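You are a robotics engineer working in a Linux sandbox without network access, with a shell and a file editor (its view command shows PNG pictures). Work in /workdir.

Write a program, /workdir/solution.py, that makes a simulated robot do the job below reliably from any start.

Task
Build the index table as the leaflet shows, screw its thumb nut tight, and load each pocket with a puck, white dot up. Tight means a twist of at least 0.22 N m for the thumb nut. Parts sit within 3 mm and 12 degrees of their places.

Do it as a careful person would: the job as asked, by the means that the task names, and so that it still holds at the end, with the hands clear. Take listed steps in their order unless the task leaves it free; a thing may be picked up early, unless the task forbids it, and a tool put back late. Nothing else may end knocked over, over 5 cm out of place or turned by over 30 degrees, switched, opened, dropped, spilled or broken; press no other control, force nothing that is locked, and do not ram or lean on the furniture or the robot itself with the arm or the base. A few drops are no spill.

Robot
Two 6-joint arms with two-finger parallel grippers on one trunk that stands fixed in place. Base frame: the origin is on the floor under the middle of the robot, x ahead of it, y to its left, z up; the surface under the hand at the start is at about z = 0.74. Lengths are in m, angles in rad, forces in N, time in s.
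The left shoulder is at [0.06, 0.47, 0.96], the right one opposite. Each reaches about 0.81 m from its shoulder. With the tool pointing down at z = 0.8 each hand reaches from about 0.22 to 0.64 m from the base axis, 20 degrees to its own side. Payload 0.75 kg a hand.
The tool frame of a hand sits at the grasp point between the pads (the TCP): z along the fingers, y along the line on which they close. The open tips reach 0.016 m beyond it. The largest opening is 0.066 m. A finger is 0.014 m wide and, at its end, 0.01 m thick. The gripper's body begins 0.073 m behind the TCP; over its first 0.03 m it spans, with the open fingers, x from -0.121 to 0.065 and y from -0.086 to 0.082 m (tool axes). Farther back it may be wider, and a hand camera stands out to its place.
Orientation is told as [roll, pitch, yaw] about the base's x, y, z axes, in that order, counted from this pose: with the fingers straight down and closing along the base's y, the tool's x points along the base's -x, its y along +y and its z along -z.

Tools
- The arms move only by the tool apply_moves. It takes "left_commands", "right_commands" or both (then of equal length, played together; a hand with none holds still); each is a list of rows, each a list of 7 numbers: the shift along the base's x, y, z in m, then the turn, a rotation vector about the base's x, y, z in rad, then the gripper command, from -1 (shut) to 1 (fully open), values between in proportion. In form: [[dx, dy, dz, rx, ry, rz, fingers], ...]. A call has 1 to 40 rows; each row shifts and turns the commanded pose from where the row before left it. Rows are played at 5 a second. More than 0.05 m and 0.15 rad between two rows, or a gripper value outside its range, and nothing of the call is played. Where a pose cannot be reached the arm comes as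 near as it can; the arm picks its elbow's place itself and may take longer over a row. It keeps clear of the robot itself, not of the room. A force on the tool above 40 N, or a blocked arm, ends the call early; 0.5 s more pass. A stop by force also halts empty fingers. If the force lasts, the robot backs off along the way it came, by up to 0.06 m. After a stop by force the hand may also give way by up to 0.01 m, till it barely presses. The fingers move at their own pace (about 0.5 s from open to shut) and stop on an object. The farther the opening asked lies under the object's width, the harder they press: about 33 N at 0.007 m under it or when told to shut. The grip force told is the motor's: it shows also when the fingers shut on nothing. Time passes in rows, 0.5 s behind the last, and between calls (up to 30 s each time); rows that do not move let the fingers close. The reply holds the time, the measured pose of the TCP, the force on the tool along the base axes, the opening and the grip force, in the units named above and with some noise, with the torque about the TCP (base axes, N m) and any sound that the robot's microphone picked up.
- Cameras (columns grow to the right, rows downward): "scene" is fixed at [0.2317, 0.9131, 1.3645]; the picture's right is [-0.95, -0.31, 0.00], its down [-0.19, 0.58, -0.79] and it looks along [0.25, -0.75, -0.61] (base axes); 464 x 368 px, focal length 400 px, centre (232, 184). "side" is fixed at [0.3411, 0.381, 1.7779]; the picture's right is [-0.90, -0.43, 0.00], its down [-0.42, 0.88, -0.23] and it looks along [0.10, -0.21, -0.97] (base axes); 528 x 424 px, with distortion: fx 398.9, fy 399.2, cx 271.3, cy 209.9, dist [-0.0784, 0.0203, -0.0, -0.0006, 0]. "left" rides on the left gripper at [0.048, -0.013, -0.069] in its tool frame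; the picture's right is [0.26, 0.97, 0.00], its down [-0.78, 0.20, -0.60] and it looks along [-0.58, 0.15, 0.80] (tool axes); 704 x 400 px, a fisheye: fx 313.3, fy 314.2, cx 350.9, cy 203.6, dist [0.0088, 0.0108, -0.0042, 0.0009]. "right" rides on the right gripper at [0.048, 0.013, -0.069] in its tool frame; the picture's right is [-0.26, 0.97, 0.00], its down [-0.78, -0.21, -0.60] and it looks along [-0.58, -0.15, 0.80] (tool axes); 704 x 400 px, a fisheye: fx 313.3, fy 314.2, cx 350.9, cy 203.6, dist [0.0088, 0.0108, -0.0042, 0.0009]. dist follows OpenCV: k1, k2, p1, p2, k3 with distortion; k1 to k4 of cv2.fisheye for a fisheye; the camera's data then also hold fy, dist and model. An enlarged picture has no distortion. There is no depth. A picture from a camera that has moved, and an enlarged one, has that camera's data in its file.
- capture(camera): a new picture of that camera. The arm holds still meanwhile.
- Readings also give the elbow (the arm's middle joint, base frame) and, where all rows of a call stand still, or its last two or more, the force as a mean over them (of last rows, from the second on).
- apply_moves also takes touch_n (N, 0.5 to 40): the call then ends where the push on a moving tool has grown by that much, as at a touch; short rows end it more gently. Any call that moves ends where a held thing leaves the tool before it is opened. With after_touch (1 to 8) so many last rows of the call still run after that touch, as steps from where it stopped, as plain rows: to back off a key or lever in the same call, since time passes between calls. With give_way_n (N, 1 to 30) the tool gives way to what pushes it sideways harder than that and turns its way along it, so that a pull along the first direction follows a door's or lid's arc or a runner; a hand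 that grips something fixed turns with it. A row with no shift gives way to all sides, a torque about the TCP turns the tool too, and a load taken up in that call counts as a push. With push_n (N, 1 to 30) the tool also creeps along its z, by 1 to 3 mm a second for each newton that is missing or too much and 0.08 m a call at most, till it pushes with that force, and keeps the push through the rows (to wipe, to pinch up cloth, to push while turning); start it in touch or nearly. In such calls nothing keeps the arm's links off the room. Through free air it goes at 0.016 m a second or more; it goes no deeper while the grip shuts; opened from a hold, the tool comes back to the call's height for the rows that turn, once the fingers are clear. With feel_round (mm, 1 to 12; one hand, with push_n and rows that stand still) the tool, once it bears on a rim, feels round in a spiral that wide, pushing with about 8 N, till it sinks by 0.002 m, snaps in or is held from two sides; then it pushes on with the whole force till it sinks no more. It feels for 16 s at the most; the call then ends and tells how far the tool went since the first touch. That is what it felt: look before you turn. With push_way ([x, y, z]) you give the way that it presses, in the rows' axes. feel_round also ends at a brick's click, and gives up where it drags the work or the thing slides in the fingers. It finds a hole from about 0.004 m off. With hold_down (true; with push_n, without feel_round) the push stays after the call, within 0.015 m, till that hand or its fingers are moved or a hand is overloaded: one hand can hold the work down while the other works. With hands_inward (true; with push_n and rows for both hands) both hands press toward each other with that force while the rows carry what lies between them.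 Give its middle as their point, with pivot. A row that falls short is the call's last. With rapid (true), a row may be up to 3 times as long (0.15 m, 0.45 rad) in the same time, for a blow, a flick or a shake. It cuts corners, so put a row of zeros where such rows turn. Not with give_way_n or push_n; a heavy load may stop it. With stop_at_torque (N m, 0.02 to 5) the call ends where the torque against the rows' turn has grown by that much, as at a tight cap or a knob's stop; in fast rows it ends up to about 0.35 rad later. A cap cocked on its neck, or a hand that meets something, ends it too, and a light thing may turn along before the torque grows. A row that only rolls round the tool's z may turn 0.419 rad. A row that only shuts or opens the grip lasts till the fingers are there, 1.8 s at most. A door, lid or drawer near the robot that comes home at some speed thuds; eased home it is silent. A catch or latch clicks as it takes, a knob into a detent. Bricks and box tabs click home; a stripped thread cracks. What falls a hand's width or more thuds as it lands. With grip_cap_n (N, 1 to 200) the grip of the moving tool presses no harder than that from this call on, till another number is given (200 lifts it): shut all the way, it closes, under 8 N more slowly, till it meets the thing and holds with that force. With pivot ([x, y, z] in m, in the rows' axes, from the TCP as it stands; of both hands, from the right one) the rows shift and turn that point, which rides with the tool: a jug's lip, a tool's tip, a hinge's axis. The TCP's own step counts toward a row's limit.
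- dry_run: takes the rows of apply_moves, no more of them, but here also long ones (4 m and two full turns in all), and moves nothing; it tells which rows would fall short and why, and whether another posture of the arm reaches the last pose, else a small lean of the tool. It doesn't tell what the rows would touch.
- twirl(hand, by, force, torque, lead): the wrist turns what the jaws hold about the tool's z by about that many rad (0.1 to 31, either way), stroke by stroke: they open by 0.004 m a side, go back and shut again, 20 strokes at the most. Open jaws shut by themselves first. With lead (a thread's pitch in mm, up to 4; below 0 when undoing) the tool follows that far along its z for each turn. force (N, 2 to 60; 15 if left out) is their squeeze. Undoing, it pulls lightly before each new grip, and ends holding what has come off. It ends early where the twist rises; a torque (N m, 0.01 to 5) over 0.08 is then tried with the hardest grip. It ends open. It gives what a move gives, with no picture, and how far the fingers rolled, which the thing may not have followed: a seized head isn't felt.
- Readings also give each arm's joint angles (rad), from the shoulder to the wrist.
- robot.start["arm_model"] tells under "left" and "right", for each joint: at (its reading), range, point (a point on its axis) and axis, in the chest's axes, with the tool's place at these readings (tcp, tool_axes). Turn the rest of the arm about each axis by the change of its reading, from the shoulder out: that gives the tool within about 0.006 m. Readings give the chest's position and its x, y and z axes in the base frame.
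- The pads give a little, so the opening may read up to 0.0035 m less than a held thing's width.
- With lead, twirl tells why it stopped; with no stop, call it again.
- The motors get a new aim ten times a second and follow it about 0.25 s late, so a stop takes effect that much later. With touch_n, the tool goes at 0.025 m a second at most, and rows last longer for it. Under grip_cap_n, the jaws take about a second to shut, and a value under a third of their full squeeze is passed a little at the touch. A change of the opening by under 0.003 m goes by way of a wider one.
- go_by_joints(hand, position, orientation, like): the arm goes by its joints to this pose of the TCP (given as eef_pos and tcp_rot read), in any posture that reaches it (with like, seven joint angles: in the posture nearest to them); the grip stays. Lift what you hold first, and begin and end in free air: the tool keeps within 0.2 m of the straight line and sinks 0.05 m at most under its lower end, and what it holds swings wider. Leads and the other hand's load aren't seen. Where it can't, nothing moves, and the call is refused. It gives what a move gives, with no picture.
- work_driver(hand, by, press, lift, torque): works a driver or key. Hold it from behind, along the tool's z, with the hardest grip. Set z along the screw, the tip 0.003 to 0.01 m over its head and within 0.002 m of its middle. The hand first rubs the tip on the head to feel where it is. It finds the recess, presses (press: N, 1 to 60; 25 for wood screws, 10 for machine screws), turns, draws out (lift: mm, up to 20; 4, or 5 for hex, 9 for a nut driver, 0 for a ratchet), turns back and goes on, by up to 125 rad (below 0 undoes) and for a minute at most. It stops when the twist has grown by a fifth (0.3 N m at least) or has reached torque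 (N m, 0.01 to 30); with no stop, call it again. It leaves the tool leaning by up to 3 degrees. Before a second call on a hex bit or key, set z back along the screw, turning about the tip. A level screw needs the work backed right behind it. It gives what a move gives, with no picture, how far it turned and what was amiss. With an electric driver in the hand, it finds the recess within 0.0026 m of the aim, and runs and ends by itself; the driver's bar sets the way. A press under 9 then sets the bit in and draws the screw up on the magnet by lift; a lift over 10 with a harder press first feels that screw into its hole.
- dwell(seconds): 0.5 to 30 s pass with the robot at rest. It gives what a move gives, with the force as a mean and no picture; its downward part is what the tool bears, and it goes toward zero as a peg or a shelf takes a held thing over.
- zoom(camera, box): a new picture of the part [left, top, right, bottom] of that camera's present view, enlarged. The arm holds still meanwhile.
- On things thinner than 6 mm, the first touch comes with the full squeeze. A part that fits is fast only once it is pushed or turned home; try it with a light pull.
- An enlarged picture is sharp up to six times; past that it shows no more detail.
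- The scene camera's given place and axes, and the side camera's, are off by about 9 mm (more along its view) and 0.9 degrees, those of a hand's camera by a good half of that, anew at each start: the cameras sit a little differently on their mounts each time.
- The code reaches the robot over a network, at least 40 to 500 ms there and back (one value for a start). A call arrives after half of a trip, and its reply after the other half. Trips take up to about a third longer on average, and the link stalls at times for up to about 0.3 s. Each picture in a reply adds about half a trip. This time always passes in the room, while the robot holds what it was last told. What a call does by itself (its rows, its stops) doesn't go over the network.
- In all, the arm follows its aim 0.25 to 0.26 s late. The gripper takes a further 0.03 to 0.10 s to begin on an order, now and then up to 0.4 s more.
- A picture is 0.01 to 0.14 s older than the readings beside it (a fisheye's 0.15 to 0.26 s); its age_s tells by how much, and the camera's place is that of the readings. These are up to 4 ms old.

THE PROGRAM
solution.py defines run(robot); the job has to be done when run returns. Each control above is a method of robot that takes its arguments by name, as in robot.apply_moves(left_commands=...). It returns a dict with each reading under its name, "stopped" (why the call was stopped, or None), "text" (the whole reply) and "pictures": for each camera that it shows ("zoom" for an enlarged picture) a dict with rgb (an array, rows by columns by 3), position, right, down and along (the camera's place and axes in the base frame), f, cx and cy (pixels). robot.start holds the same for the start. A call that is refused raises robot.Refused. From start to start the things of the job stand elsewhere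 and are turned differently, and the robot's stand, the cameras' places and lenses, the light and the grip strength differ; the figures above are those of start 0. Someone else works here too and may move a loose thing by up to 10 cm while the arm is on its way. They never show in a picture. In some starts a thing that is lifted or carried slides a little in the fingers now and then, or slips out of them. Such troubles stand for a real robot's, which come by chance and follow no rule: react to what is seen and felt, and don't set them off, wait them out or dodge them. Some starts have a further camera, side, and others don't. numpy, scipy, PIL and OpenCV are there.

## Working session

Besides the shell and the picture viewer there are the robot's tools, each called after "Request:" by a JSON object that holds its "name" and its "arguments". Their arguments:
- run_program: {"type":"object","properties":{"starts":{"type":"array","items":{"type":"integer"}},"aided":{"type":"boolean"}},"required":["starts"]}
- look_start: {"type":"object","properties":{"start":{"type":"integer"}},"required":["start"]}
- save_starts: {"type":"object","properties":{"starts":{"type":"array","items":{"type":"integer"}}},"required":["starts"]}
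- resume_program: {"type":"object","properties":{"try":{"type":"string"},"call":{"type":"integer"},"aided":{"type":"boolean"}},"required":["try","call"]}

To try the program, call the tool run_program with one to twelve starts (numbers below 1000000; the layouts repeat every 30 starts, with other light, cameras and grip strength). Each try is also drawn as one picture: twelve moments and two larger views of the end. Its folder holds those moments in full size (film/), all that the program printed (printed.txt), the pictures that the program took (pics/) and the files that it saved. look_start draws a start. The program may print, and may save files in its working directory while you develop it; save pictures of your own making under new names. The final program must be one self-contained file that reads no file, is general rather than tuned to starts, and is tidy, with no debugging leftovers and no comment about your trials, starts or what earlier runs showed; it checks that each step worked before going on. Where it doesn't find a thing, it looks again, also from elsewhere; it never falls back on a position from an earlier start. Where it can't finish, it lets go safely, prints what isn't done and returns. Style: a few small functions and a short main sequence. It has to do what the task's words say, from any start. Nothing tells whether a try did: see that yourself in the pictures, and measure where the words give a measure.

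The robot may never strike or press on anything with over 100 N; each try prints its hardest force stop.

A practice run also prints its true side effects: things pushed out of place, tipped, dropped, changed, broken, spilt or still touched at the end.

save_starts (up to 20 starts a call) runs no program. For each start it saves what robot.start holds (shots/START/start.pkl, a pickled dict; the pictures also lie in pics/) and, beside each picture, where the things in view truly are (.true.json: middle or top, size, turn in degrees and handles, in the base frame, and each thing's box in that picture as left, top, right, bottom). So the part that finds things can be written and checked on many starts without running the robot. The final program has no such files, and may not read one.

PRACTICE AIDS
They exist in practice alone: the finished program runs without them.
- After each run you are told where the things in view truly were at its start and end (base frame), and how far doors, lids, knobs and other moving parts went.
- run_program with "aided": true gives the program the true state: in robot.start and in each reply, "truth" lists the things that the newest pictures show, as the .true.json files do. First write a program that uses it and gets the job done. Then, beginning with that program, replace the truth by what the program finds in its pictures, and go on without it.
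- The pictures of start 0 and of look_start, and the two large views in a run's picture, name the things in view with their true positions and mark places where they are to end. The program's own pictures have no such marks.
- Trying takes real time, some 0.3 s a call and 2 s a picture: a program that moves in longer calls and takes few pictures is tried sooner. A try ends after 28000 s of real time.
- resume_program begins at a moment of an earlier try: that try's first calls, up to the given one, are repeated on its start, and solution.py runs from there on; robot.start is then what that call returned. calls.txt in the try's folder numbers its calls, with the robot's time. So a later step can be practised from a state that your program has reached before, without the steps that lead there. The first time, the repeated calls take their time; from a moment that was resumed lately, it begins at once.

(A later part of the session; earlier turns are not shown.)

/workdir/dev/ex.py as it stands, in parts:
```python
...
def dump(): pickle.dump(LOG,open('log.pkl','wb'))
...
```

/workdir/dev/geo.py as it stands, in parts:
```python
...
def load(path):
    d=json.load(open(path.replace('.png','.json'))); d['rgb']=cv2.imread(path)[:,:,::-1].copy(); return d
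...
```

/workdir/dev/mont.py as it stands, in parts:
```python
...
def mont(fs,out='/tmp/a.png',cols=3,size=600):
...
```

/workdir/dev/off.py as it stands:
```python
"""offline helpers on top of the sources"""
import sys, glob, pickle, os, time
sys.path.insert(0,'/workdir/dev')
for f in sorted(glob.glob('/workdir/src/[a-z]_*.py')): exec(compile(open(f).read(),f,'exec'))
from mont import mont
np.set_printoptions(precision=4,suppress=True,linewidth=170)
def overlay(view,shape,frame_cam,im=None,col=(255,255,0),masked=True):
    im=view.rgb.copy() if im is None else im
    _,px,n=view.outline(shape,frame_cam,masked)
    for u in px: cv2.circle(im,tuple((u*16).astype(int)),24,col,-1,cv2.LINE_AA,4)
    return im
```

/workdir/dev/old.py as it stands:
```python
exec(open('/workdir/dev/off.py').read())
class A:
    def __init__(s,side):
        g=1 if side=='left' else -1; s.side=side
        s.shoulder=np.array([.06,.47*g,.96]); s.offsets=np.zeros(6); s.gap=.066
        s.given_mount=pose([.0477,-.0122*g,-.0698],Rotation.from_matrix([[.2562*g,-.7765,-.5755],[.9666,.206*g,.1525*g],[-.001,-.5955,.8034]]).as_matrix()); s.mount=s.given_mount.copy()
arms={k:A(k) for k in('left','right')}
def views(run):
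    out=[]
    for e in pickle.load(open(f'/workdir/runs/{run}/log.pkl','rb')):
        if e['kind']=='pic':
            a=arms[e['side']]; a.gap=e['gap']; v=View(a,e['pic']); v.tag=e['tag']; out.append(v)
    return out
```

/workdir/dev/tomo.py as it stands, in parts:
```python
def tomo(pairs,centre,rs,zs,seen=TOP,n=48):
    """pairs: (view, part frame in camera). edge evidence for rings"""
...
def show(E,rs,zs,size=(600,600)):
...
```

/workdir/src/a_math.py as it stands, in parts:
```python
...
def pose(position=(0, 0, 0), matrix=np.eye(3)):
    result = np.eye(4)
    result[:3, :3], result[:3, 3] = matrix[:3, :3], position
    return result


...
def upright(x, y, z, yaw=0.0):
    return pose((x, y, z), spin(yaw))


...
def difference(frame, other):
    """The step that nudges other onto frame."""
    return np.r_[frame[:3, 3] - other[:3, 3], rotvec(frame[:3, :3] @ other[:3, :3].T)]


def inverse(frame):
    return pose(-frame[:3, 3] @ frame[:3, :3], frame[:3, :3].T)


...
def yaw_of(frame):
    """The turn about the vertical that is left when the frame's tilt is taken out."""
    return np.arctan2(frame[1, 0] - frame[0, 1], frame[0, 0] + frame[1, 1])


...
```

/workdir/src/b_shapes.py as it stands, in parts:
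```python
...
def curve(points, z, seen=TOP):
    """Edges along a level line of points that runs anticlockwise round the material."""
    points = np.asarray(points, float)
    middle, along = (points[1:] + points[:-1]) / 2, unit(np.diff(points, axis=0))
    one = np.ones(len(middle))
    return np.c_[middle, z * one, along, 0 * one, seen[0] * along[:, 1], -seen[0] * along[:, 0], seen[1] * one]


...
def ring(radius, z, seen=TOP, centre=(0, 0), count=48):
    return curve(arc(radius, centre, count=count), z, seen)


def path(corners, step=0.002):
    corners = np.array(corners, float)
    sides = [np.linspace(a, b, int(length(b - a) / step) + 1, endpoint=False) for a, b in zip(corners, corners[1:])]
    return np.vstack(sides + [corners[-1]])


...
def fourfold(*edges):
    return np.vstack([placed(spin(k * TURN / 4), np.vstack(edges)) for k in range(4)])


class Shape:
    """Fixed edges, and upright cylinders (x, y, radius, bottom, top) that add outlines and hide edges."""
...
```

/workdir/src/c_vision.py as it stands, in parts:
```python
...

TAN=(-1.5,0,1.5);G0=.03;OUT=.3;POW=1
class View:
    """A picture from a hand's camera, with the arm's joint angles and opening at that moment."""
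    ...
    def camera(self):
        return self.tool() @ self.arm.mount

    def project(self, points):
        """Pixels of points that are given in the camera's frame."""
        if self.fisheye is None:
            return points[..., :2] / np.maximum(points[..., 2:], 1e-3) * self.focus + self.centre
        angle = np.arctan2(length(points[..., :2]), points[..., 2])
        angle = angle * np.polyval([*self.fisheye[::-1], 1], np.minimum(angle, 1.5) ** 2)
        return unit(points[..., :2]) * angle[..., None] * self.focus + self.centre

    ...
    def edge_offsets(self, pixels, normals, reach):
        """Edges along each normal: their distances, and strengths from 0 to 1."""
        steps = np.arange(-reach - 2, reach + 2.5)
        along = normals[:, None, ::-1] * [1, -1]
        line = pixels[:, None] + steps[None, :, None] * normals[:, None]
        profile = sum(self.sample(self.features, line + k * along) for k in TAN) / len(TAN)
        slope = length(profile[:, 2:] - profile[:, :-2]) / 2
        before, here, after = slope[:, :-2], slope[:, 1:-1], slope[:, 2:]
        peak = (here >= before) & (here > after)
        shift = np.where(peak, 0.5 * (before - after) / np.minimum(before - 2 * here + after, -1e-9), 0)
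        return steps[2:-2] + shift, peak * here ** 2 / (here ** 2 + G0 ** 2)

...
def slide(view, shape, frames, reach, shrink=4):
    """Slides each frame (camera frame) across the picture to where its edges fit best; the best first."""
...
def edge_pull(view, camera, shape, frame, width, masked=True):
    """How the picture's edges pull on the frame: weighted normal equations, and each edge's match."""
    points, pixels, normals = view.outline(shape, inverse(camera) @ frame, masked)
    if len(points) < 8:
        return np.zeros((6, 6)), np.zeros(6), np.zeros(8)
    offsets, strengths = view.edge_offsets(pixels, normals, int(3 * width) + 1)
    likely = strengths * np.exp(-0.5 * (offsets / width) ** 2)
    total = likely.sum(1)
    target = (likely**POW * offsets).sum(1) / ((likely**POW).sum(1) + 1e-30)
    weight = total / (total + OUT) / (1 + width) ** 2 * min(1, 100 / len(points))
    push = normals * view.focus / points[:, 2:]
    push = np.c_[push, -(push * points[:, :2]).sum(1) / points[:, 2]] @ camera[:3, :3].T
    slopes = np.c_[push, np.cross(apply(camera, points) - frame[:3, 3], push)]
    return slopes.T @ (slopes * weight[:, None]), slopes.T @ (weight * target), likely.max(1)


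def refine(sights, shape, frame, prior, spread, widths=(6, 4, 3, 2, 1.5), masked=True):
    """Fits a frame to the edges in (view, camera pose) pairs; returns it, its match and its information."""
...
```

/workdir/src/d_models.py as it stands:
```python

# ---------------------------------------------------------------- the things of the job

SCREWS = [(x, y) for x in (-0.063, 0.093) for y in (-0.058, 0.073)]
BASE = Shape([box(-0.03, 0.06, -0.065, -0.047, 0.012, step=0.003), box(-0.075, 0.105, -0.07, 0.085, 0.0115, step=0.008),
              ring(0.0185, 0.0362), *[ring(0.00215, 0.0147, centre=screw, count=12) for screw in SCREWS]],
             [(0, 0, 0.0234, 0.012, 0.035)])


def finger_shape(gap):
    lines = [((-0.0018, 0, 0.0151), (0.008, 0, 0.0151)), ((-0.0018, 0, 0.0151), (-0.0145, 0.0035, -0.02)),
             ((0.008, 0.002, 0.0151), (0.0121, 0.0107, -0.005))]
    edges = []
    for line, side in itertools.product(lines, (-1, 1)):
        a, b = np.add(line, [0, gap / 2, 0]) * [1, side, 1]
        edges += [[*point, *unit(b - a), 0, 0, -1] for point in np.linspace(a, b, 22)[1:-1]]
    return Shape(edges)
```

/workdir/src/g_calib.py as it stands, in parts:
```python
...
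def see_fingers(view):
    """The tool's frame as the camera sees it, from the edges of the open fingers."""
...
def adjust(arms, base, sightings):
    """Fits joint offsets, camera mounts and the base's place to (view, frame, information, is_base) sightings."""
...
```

```bash
cd /workdir; python3 - <<'E'
s=open('src/c_vision.py').read()
s=s.replace("TAN=(-1.5,0,1.5);G0=.03;OUT=.3;POW=1\n","")
s=s.replace("for k in TAN) / len(TAN)","for k in (-1.5, 0, 1.5)) / 3")
s=s.replace("peak * here ** 2 / (here ** 2 + G0 ** 2)","peak * here")
s=s.replace('their distances, and strengths from 0 to 1.','their distances and steepnesses.')
a=s.index("    offsets, strengths = view.edge_offsets"); b=s.index("    push = normals")
s=s[:a]+'''    offsets, steepness = view.edge_offsets(pixels, normals, int(3 * width) + 1)
    nearness = np.exp(-0.5 * (offsets / width) ** 2)
    likely = nearness * steepness ** 2 / (steepness ** 2 + 0.06 ** 2)
    target = offsets[np.arange(len(points)), likely.argmax(1)]
    weight = likely.max(1) / (likely.max(1) + 0.1) / (1 + width) ** 2 * min(1, 100 / len(points))
    match = (nearness * steepness ** 2 / (steepness ** 2 + 0.012 ** 2)).max(1)
'''+s[b:]
s=s.replace("slopes.T @ (weight * target), likely.max(1)","slopes.T @ (weight * target), match")
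open('src/c_vision.py','w').write(s)
E
cat > /tmp/t3.py <<'E'
exec(open('/workdir/dev/old.py').read()); exec(open('/workdir/dev/tomo.py').read())
base,cal,fr=pickle.load(open('/tmp/cal_006_start0.pkl','rb'))
for k,a in arms.items(): a.offsets,a.mount=cal[k]
V=views('006_start0')
FINE=Shape([box(-0.03, 0.06, -0.065, -0.047, 0.012, step=0.003),*[ring(0.00215, 0.0147, centre=screw, count=16) for screw in SCREWS]])
S=[]
for i in (54,59): V[i].free[:]=1; f,m,H=see_fingers(V[i]); S.append((V[i],f,H,False))
for i in range(52):
    g=inverse(V[i].camera())@base
    f,m,H=refine([(V[i],np.eye(4))],FINE,g,g,[.02]*3+[.06]*3,(3,2,1.5,1)); S.append((V[i],f,H,True))
base,mis=adjust(list(arms.values()),base,S); print(mis.round(1)); print(base[:3,3],yaw_of(base))
D=np.array([difference(s[1],inverse(s[0].camera())@base) for s in S[2:]])*1e3; print(D[:40].std(0),D[40:].std(0))
for a in arms.values(): print(a.offsets*1e3,difference(a.mount,a.given_mount)*1e3)
pickle.dump((base,{k:(a.offsets,a.mount) for k,a in arms.items()},None),open('/tmp/cal2.pkl','wb'))
P=[(v,inverse(v.camera())@base) for v in V[:52]]
W=views('005_start0')
for v in W[:6:2]:
    f=inverse(v.camera())@base; f2,m,H=refine([(v,np.eye(4))],FINE,f,f,[.02]*3+[.06]*3,(3,2,1.5,1)); print(m,difference(f2,inverse(v.camera())@base)*1e3)
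P2=[(v,inverse(v.camera())@base) for v in W[:6]]
ims=[]
rs=np.arange(.003,.027,1e-4); zs=np.arange(.02,.04,1e-4); ims.append(show(tomo(P[::2],(0,0),rs,zs),rs,zs)); ims.append(show(tomo(P2,(0,0),rs,zs),rs,zs))
rs=np.arange(.002,.012,1e-4); zs=np.arange(.036,.07,1e-4); ims.append(show(tomo(P+P2,(.05,0),rs,zs),rs,zs))
for v,f in (P2[1],P2[3],P2[5]):
    ims.append(overlay(v,Shape([ring(.005,.04,centre=(.05,0)),ring(.005,.0645,centre=(.05,0)),ring(.0181,.0362),ring(.0238,.0362),ring(.0076,.029),box(.028,.072,-.022,.022,.04)]),f))
mont(ims,'/tmp/a.png',3,520)
E
python3 /tmp/t3.py
```

```text
[1.3 2.1 0.9 0.6 1.1 1.3 0.8 1.8 2.6 1.1 0.9 8.  1.9 1.2 1.1 0.7 1.3 0.3 1.  1.7 0.5 1.2 1.2 0.7 1.4 0.7 1.2 1.1 0.8 0.9 0.8 1.2 1.2 1.2 0.4 0.7 1.3 5.  1.8 0.9 1.5 0.8
 6.9 0.5 3.3 1.4 1.5 2.8 3.3 2.3 1.1 1.4 0.6 1.7]
[0.5637 0.2151 0.74  ] -1.573091341130268
[0.2391 0.7101 0.3625 8.4031 3.1858 2.8995] [0.2848 0.3903 0.5749 4.3547 1.8202 4.4906]
[-10.0549   3.8793  -1.8198  25.0972 -44.9366 -31.6233] [-0.9599 -3.1204  6.073  -2.5407  0.4173 -0.5038]
[  1.0296  11.3945 -12.4133  -4.3933 -38.6924  28.023 ] [ 3.5134  1.3618 -2.1619  5.0319  2.5664  0.9004]
0.8882300578129788 [ 0.2434  0.0339  0.0028 -0.636  -0.0771 -0.1301]
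0.9235019229714853 [ 0.1432  0.1707 -0.2102  1.1317  0.1096 -0.1123]
0.9227057972784634 [0.11   0.1877 0.1971 0.8125 3.5439 2.6151]
[(7.4, 28.3, 3.34), (17.8, 35.5, 3.11), (8.1, 29.8, 3.03), (23.5, 36.0, 2.87), (3.0, 36.5, 2.36), (13.4, 31.2, 2.3), (12.3, 33.0, 2.24), (12.7, 32.5, 2.24), (14.8, 29.5, 2.2)]
[(7.7, 28.4, 3.27), (8.5, 29.9, 2.92), (18.0, 35.7, 2.89), (23.4, 36.5, 2.86), (18.7, 37.2, 2.48), (13.4, 30.6, 2.1), (16.0, 38.0, 2.06), (16.5, 38.7, 2.03), (16.5, 33.6, 1.9)]
[(5.0, 39.8, 2.09), (2.0, 36.3, 1.76), (2.8, 36.3, 1.75), (3.3, 62.1, 1.73), (2.9, 61.4, 1.72), (4.9, 63.5, 1.57), (3.3, 65.2, 1.52), (5.6, 52.9, 1.21), (5.3, 58.1, 1.21)]
```

View /tmp/a.png

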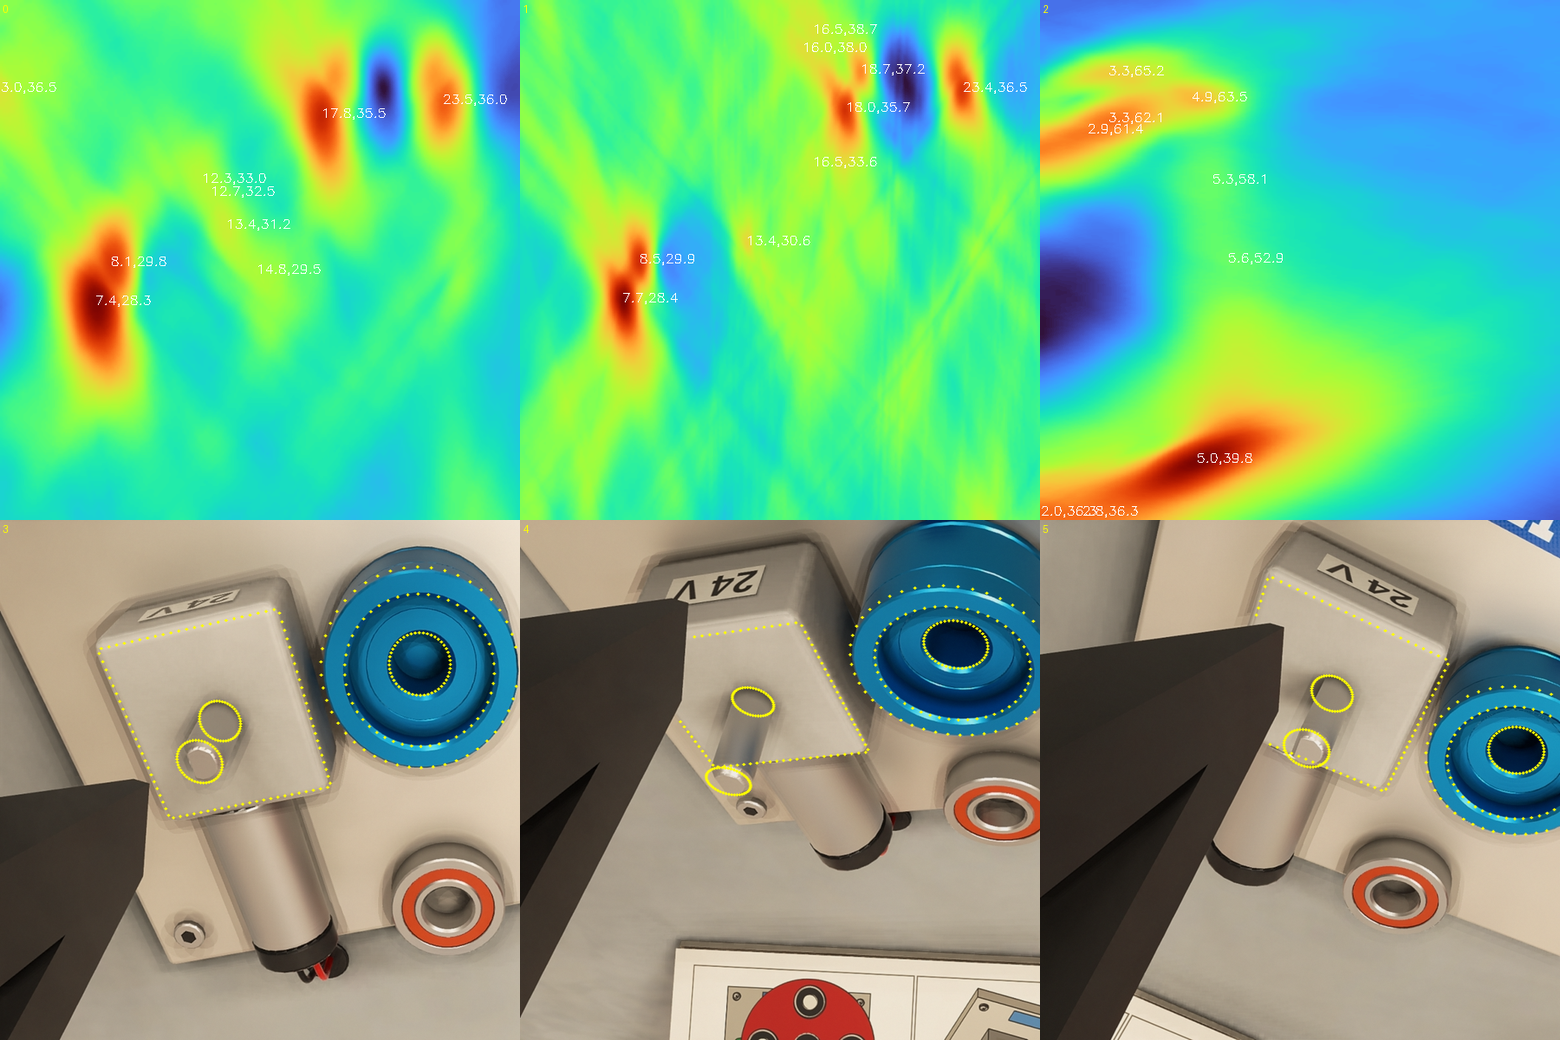

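```bash
cd /workdir; python3 - <<'E'
s=open('src/d_models.py').read()
a=s.index("BASE = "); b=s.index("def finger_shape")
s=s[:a]+'''MARKS = Shape([box(-0.03, 0.06, -0.065, -0.047, 0.012, step=0.003),
               *[ring(0.00215, 0.0147, centre=screw, count=16) for screw in SCREWS]])
BASE = Shape([MARKS.edges, box(-0.075, 0.105, -0.07, 0.085, 0.0115, step=0.008), ring(0.0178, 0.0355), ring(0.0235, 0.0362)],
             [(0, 0, 0.0237, 0.012, 0.035)])


def crank_shape():
    body = arc(0.0255, start=0.85, end=TURN - 0.85)
    hollow = arc(0.036, (0.05, 0), np.pi + 0.53, np.pi - 0.53, 16)
    end = arc(0.007, (0.035, 0), -1.6, 1.6, 12)
    return Shape([curve(body, 0.0137), curve(hollow, 0.0137), curve(end, 0.005), ring(0.0027, 0.013, centre=(0.035, 0), count=14),
                  ring(0.0098, 0.027), curve(arc(0.0052, start=0.9, end=TURN - 0.9, count=16), 0.027)],
                 [(0, 0, 0.01, 0.014, 0.027)])


def cross_shape():
    slot = [path([(0.0352, -0.0032), (0.014, -0.0032)]), path([(0.014, 0.0032), (0.0352, 0.0032)])]
    tips = [arc(0.0354, start=a, end=a + 0.14, count=3) for a in (0.09, -0.23)]
    hollow = arc(0.0266, (0.03536, 0.03536), -TURN / 4 - 0.05, -np.pi + 0.05, 20)
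    return Shape([fourfold(*[curve(line, 0.008) for line in slot + tips + [hollow]]), ring(0.0125, 0.022),
                  box(-0.00627, 0.00627, -0.00627, 0.00627, 0.022)], [(0, 0, 0.0125, 0.008, 0.022)])


POCKET = 0.0557 * np.sqrt([0.5, 0.5])
SHAPES = dict(
    bearing=Shape([ring(0.0142, 0.011), ring(0.010, 0.011), ring(0.0172, 0.0107)], [(0, 0, 0.0175, 0, 0.0105)]),
    crank=crank_shape(), cross=cross_shape(),
    sleeve=Shape([ring(0.014, 0.016), ring(0.0089, 0.016)], [(0, 0, 0.014, 0, 0.016)]),
    disc=Shape([ring(0.0835, 0.012, count=96), fourfold(ring(0.0201, 0.012, centre=POCKET, count=32)), ring(0.018, 0.028),
                box(-0.00627, 0.00627, -0.00627, 0.00627, 0.028)], [(0, 0, 0.018, 0.012, 0.028)]),
    washer=Shape([ring(0.017, 0.008), ring(0.0054, 0.008, count=24)], [(0, 0, 0.017, 0, 0.008)]),
    nut=Shape([ring(0.0178, 0.02), ring(0.0045, 0.02, count=24)], [(0, 0, 0.018, 0, 0.02)]),
    puck=Shape([ring(0.0185, 0.0185), ring(0.009, 0.019)], [(0, 0, 0.019, 0, 0.018)]))


'''+s[b:]
open('src/d_models.py','w').write(s)
E
cat > /tmp/t4.py <<'E'
exec(open('/workdir/dev/old.py').read()); exec(open('/workdir/dev/tomo.py').read())
base,cal,fr=pickle.load(open('/tmp/cal2.pkl','rb'))
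for k,a in arms.items(): a.offsets,a.mount=cal[k]
W=views('005_start0'); TR=pickle.load(open('/workdir/dev/layouts.pkl','rb'))[0]['things']
ims=[];tm=[];out={}
for kind,idx,ti in [('bearing',[1,3,5],0),('disc',[6,7,8],5),('puck',[9,10,11],None),('nut',[12,13,14],11),('sleeve',[15,16,17],4),('crank',[18,19,20],3),('cross',[21,22,23],2),('washer',[24,25,26],6)]:
    sh=SHAPES[kind]; best=None
    for t in ([TR[ti]] if ti is not None else TR[7:11]):
        g=upright(*t['centre'][:2],.752 if kind=='bearing' else TABLE,np.radians(t['yaw']))
        if kind=='crank': g=g@pose((-.0083,0,0))
        v=W[idx[0]]
        if (inverse(v.camera())@g)[2,3]<.03 or not (0<v.project((inverse(v.camera())@g)[:3,3])).all() or not (v.project((inverse(v.camera())@g)[:3,3])<704).all(): continue
        fs=[]
        for i in idx:
            v=W[i]; f=slide(v,sh,[inverse(v.camera())@g],.006)[0]
            f,m,H=refine([(v,v.camera())],sh,v.camera()@f,g,[.01,.01,.002,.002,.002,.1]); fs.append(f)
            print(kind,round(m,2),(difference(f,g)*1e3).round(2))
        best=fs
    out[kind]=[(i,inverse(W[i].camera())@f) for i,f in zip(idx,best)]
    ims+=[overlay(W[i],sh,f) for i,f in out[kind][:2]]
pickle.dump(out,open('/tmp/parts.pkl','wb'))
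mont(ims,'/tmp/a.png',4,420)
E
python3 /tmp/t4.py
```

```text
bearing 0.87 [ 8.4   0.49  0.64 -0.01 -0.08 -0.  ]
bearing 0.79 [ 7.15  0.89  1.15 -0.22  0.11 -0.  ]
bearing 0.81 [ 8.63  0.16 -0.05 -0.05 -0.1   0.  ]
disc 0.96 [  9.51   0.24   0.42  -0.17   0.32 -10.25]
disc 0.94 [  8.97   0.13  -0.21  -0.12   0.42 -10.59]
disc 0.93 [  9.3   -0.31   0.04  -0.37   0.3  -11.7 ]
puck 0.66 [ 7.67  1.54  2.82  0.32 -0.28  0.01]
puck 0.58 [7.94 1.28 1.1  0.23 0.49 0.03]
puck 0.58 [ 7.81  0.96  1.49  0.37  0.84 -0.39]
nut 0.67 [ 8.33  0.88 -0.34 -0.21 -0.32  0.  ]
nut 0.59 [ 8.39  1.21  0.13 -0.94 -1.16  0.  ]
nut 0.62 [ 9.98  1.14 -1.99  0.59 -0.05 -0.01]
sleeve 0.39 [ 7.33 -1.51 -4.89  0.01  0.11 -0.01]
sleeve 0.71 [ 9.89  1.44 -0.52  0.16 -0.16  0.  ]
sleeve 0.21 [ 4.5   0.92  3.37 -0.02  0.15 -0.  ]
crank 0.43 [ 7.36 -1.24 -3.94 -0.04 -0.32 15.9 ]
crank 0.67 [ 7.37 -0.9   2.77  0.72 -0.87  6.83]
crank 0.74 [ 8.82 -0.9   3.54  0.61 -0.17  4.74]
cross 0.24 [ 2.56  1.73 -0.53  0.12  0.02 12.54]
cross 0.88 [ 8.48  0.95  0.2  -0.22 -0.36  7.66]
cross 0.9 [ 7.85  0.72  0.31  0.43 -0.18 10.8 ]
washer 0.74 [ 9.1   0.71 -0.56 -0.11  0.15  0.  ]
washer 0.62 [ 9.11  0.73 -0.24  0.28 -0.5  -0.01]
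washer 0.87 [ 9.52  3.73 -3.23 -0.07  0.19 -0.06]
```

View /tmp/a.png

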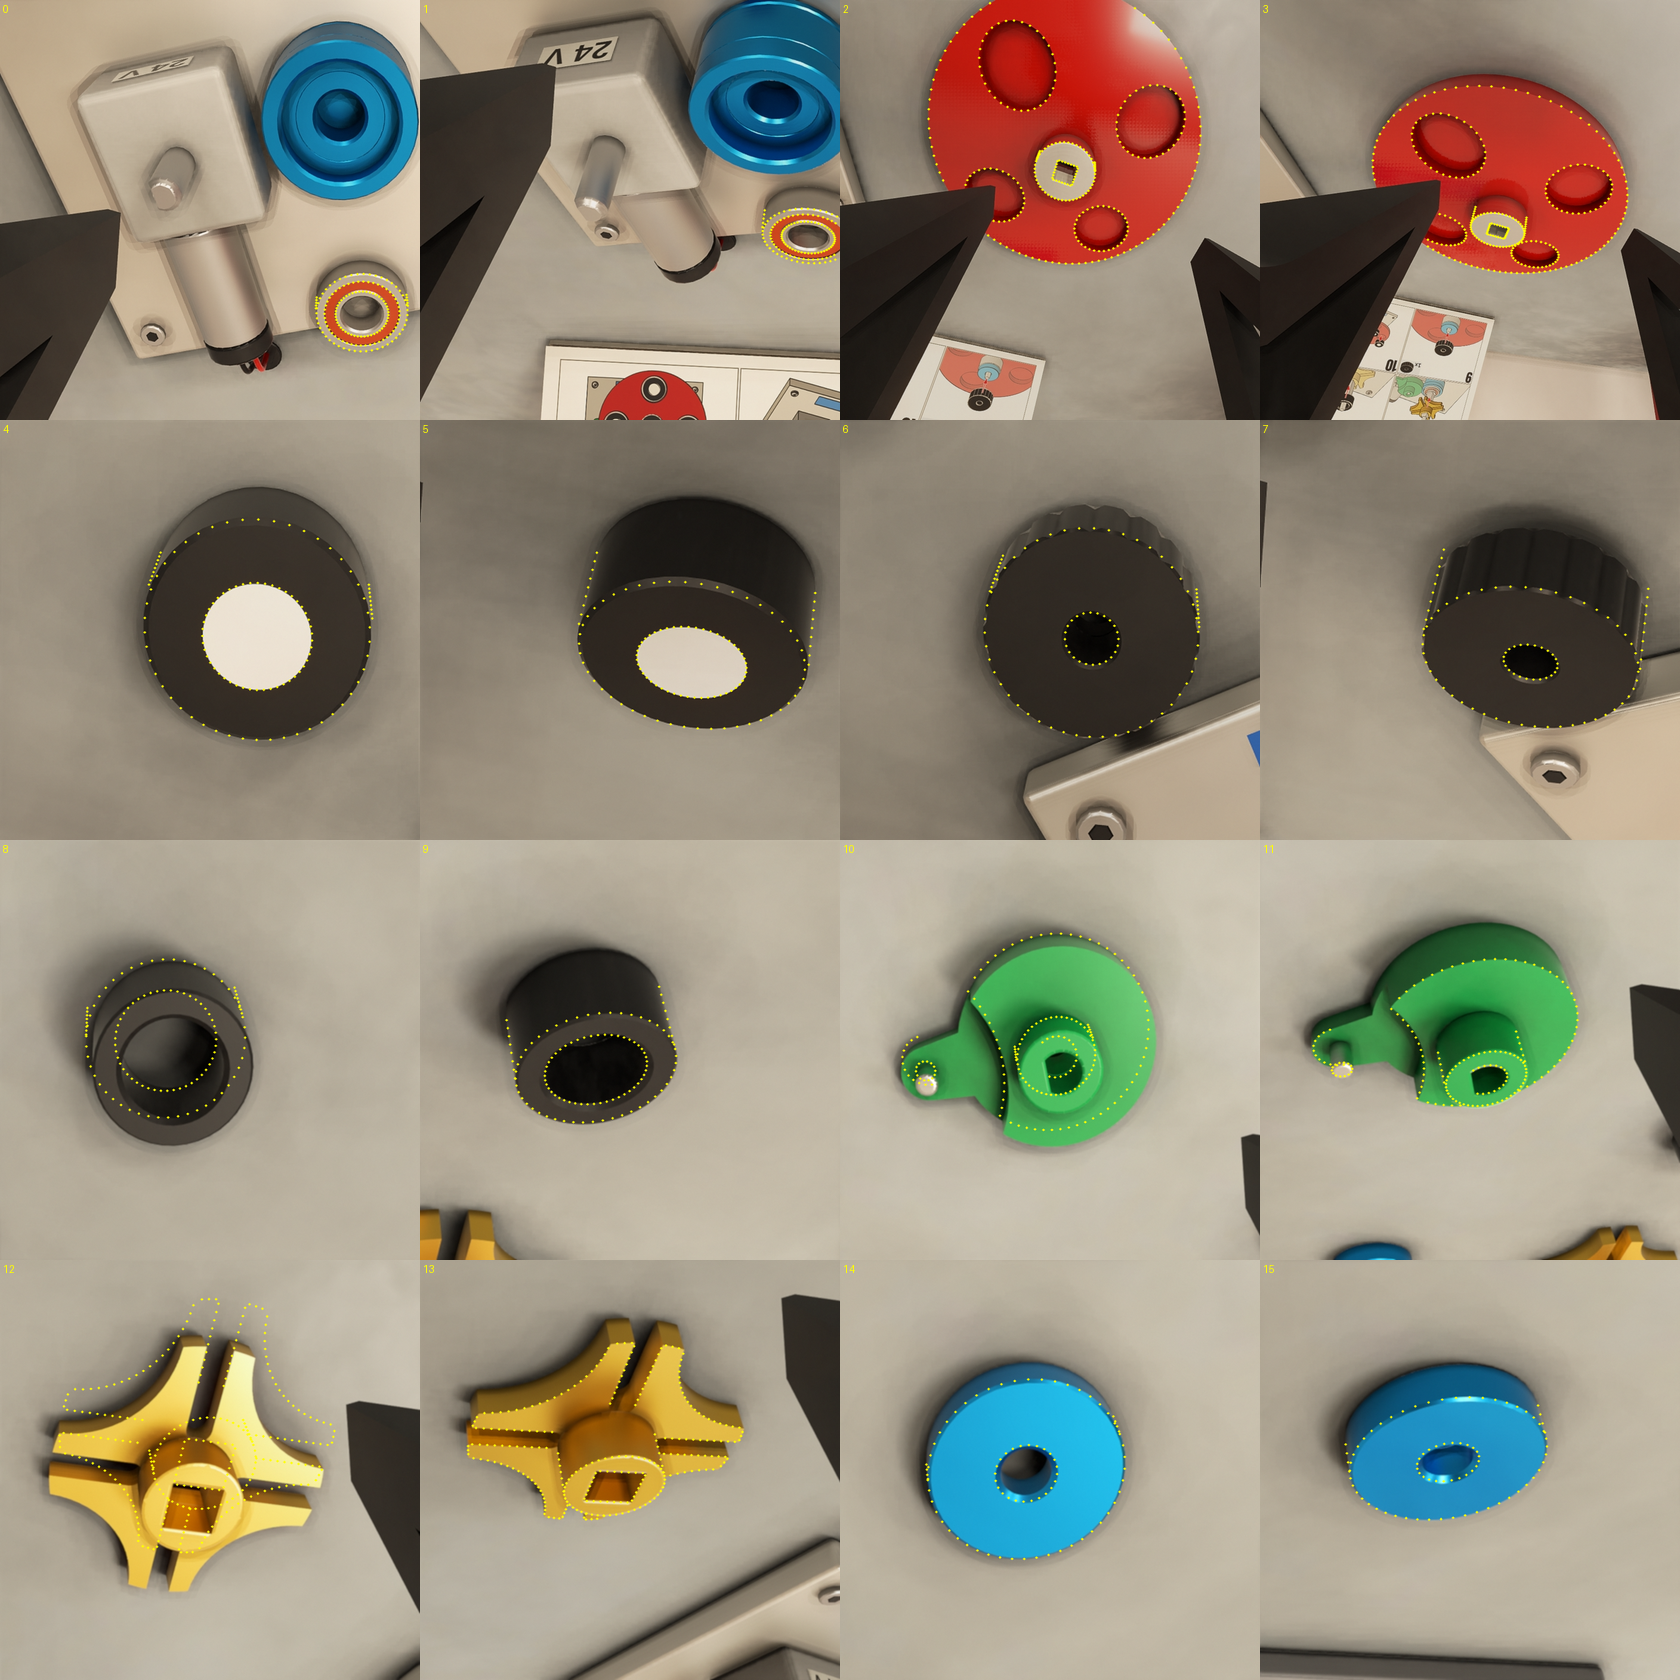

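```bash
cd /workdir; cat > /tmp/t4.py <<'E'
exec(open('/workdir/dev/old.py').read()); exec(open('/workdir/dev/tomo.py').read())
base,cal,fr=pickle.load(open('/tmp/cal2.pkl','rb'))
for k,a in arms.items(): a.offsets,a.mount=cal[k]
W=views('005_start0'); TR=pickle.load(open('/workdir/dev/layouts.pkl','rb'))[0]['things']
ims=[];tm=[];out={}
R=dict(bearing=(.006,.019,.007,.014),disc=(.005,.02,.024,.031),puck=(.007,.021,.014,.022),nut=(.003,.02,.016,.024),sleeve=(.007,.016,.012,.019),crank=(.003,.012,.023,.031),cross=(.009,.015,.018,.025),washer=(.003,.019,.004,.011))
for kind,idx,ti in [('bearing',[1,3,5],0),('disc',[6,7,8],5),('puck',[9,10,11],None),('nut',[12,13,14],11),('sleeve',[15,16,17],4),('crank',[18,19,20],3),('cross',[21,22,23],2),('washer',[24,25,26],6)]:
    sh=SHAPES[kind]; best=None
    for t in ([TR[ti]] if ti is not None else TR[7:11]):
        g=upright(t['centre'][0]+.0085,t['centre'][1],.752 if kind=='bearing' else TABLE,np.radians(t['yaw']))
        if kind=='crank': g=g@pose((-.0083,0,0))
        v=W[idx[0]]
        if (inverse(v.camera())@g)[2,3]<.03 or not (0<v.project((inverse(v.camera())@g)[:3,3])).all() or not (v.project((inverse(v.camera())@g)[:3,3])<704).all(): continue
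        f,m,H=refine([(W[i],W[i].camera()) for i in idx],sh,g,g,[.01,.01,.002,.002,.002,.1],(10,6,4,3,2)); print(kind,m,(difference(f,g)*1e3).round(2))
        fs=[]
        for i in idx:
            v=W[i]; f2,m,H=refine([(v,v.camera())],sh,f,f,[.01,.01,.00002,.0002,.0002,.1],(4,3,2)); fs.append(f2); print('   ',round(m,2),(difference(f2,f)*1e3).round(2))
        best=fs
    P=[(W[i],inverse(W[i].camera())@f) for i,f in zip(idx,best)]
    r=R[kind]; rs=np.arange(r[0],r[1],5e-5); zs=np.arange(r[2],r[3],5e-5); ims.append(show(tomo(P,(0,0),rs,zs,n=96),rs,zs,(600,400)))
    if kind not in('disc','crank','cross'):
        rs=np.arange(r[1]-.007,r[1],5e-5); zs=np.arange(-.002,.004,5e-5); print(' bottom',end=''); show(tomo(P,(0,0),rs,zs,OUTSIDE,n=96),rs,zs)
    if kind=='disc':
        rs=np.arange(.017,.023,5e-5); zs=np.arange(.003,.015,5e-5); print(' pockets',end=''); ims.append(show(sum(tomo(P,POCKET*s,rs,zs) for s in([1,1],[1,-1],[-1,1],[-1,-1])),rs,zs,(600,400)))
        rs=np.arange(.08,.087,5e-5); zs=np.arange(.008,.015,5e-5); print(' rim',end='');show(tomo(P,(0,0),rs,zs),rs,zs)
    out[kind]=[(i,f) for i,(v,f) in zip(idx,P)]
pickle.dump(out,open('/tmp/parts.pkl','wb'))
mont(ims,'/tmp/a.png',3,450)
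E
python3 /tmp/t4.py | cut -c1-170
```

```text
bearing 0.8581259203318976 [ 0.48  0.3  -0.32 -0.26 -0.5   0.04]
    0.9 [ 0.01  0.08  0.   -0.   -0.    0.14]
    0.83 [ 0.04 -0.03  0.   -0.   -0.   -0.2 ]
    0.85 [-0.08 -0.09  0.   -0.   -0.    0.04]
[(14.2, 10.95, 3.31), (7.65, 10.2, 2.99), (10.4, 10.65, 2.98), (10.05, 11.25, 2.88), (8.3, 11.25, 2.83), (9.1, 12.35, 2.49), (8.65, 8.9, 2.39), (15.65, 8.8, 2.03), (12.15
 bottom[(17.55, 0.55, 2.41), (18.2, 2.35, 2.16), (16.8, 1.2, 2.02), (18.2, 3.45, 1.95), (15.5, -1.9, 1.9), (15.7, -0.15, 1.79), (15.65, -0.75, 1.71), (14.7, -1.8, 1.66), 
disc 0.9135425603132505 [  0.93   0.07  -0.31  -0.2   -0.19 -10.68]
    0.94 [ 0.24  0.16  0.   -0.    0.    0.5 ]
    0.95 [-0.37  0.05  0.   -0.    0.    0.11]
    0.94 [-0.03 -0.3   0.   -0.    0.   -1.36]
[(18.15, 28.25, 3.56), (6.55, 27.95, 2.76), (13.2, 27.2, 0.14), (13.65, 28.05, 0.13), (13.65, 28.3, 0.13), (11.95, 27.6, 0.13), (11.55, 28.95, 0.13)]
 pockets[(20.05, 12.1, 12.86), (17.25, 7.1, 7.98)]
 rim[(83.55, 12.15, 2.9), (80.0, 14.95, 1.25), (86.95, 14.45, 0.78), (82.1, 8.0, 0.69), (82.1, 8.5, 0.69), (81.4, 8.0, 0.6), (80.35, 8.0, 0.54), (80.15, 9.85, 0.46)]
puck 0.6614326984226679 [-0.14  0.91  0.74 -0.25  0.13 -0.02]
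    0.68 [-0.01 -0.    0.   -0.   -0.    0.39]
    0.66 [-0.07  0.06 -0.   -0.    0.   -0.17]
    0.68 [ 0.07 -0.03  0.    0.    0.   -0.16]
[(9.05, 19.05, 3.92), (18.9, 17.85, 2.95), (17.95, 18.85, 2.11), (20.3, 16.05, 0.98), (20.4, 14.5, 0.95), (20.55, 15.75, 0.94), (20.25, 14.85, 0.94), (19.1, 20.0, 0.9), (
 bottom[(19.0, 0.9, 2.74), (20.45, 0.55, 1.01), (17.45, 3.75, 0.56), (18.3, 3.65, 0.55), (18.3, 3.15, 0.54), (16.6, 3.9, 0.53), (17.05, 3.85, 0.53), (16.15, 3.85, 0.53), 
nut 0.6858338467350763 [-0.05  0.95 -0.15 -0.73 -1.63  0.81]
    0.76 [-0.13 -0.05 -0.    0.   -0.    0.55]
    0.71 [ 0.24  0.06  0.   -0.01 -0.01 -1.52]
    0.76 [-0.13 -0.05 -0.   -0.   -0.    0.48]
[(4.35, 19.95, 3.47), (4.95, 20.65, 2.6), (17.45, 20.5, 2.37), (17.9, 19.95, 2.25), (4.1, 21.15, 1.53), (3.3, 18.35, 1.27), (3.0, 22.05, 1.23), (3.2, 22.95, 1.19), (18.4,
 bottom[(17.0, 3.95, 1.45), (16.75, 2.8, 1.39), (16.8, 3.0, 1.39), (16.25, 0.9, 1.3), (16.35, 1.3, 1.3), (16.0, 0.05, 1.28), (15.1, -0.3, 1.22), (15.0, -0.85, 1.22), (15.
sleeve 0.6378243271491175 [ 0.62  0.95  0.27 -0.3   0.33 -0.  ]
    0.86 [ 0.01  0.22 -0.   -0.   -0.    0.08]
    0.77 [ 0.19 -0.19 -0.   -0.    0.    0.07]
    0.71 [-0.25 -0.   -0.    0.   -0.   -0.19]
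[(9.8, 16.8, 2.81), (13.95, 16.25, 2.75), (8.85, 15.75, 2.66), (13.6, 16.85, 2.57), (8.35, 18.8, 1.13), (8.0, 18.1, 1.1), (7.65, 14.65, 1.06), (10.45, 18.95, 1.06), (8.35
 bottom[(13.95, 1.1, 2.65), (13.9, 0.9, 2.65), (14.3, 2.7, 1.96), (13.7, 1.75, 1.63), (10.2, 3.95, 0.8), (10.35, -2.0, 0.75), (9.55, 3.75, 0.71), (9.45, 1.4, 0.71), (9.35
crank 0.6029308736655544 [ 0.18  0.44  1.51  2.2  -1.42  1.  ]
    0.58 [-0.06  0.1   0.    0.01 -0.   -4.52]
    0.69 [-0.37 -0.34  0.    0.01 -0.01  4.61]
    0.65 [ 0.23  0.08  0.    0.01 -0.    0.04]
[(5.05, 27.55, 2.81), (9.95, 27.0, 2.33), (10.3, 27.2, 2.24), (3.75, 29.0, 1.85), (3.55, 25.3, 1.64), (3.55, 23.2, 1.37), (5.6, 30.7, 1.17), (5.95, 30.55, 1.16), (7.55, 2
cross 0.6547566758519965 [-0.68  0.21  0.92 -0.43 -0.15  9.01]
    0.31 [  1.2    0.84   0.    -0.    -0.   -10.2 ]
    0.89 [ 0.06  0.03 -0.   -0.    0.   -0.98]
    0.92 [-0.05  0.01 -0.    0.   -0.    1.7 ]
[(12.45, 21.8, 2.09), (13.25, 20.95, 1.28), (11.0, 20.05, 1.21), (9.7, 19.1, 1.16), (10.2, 18.75, 1.15), (10.6, 19.0, 1.14), (9.15, 24.55, 1.13), (11.85, 18.85, 1.09), (1
washer 0.7190592548680911 [ 0.26  0.44  0.21 -0.51  0.49 -0.02]
    0.79 [ 0.07  0.   -0.   -0.    0.   -0.05]
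    0.66 [-0.   -0.06 -0.   -0.   -0.    0.18]
    0.73 [-0.07  0.06 -0.   -0.    0.   -0.07]
[(4.3, 7.4, 2.73), (5.3, 8.4, 2.7), (16.95, 7.8, 2.52), (16.5, 8.35, 2.46), (3.6, 8.8, 1.48), (3.25, 4.05, 1.43), (3.2, 9.9, 1.37), (3.0, 4.85, 1.37), (4.2, 9.55, 1.37)]
 bottom[(16.75, 0.1, 2.49), (16.95, 0.9, 2.42), (15.45, 3.95, 1.05), (14.65, 3.95, 0.94), (18.95, -0.75, 0.87), (13.4, 3.95, 0.75), (12.7, -0.55, 0.72), (12.85, 2.15, 0.6
```

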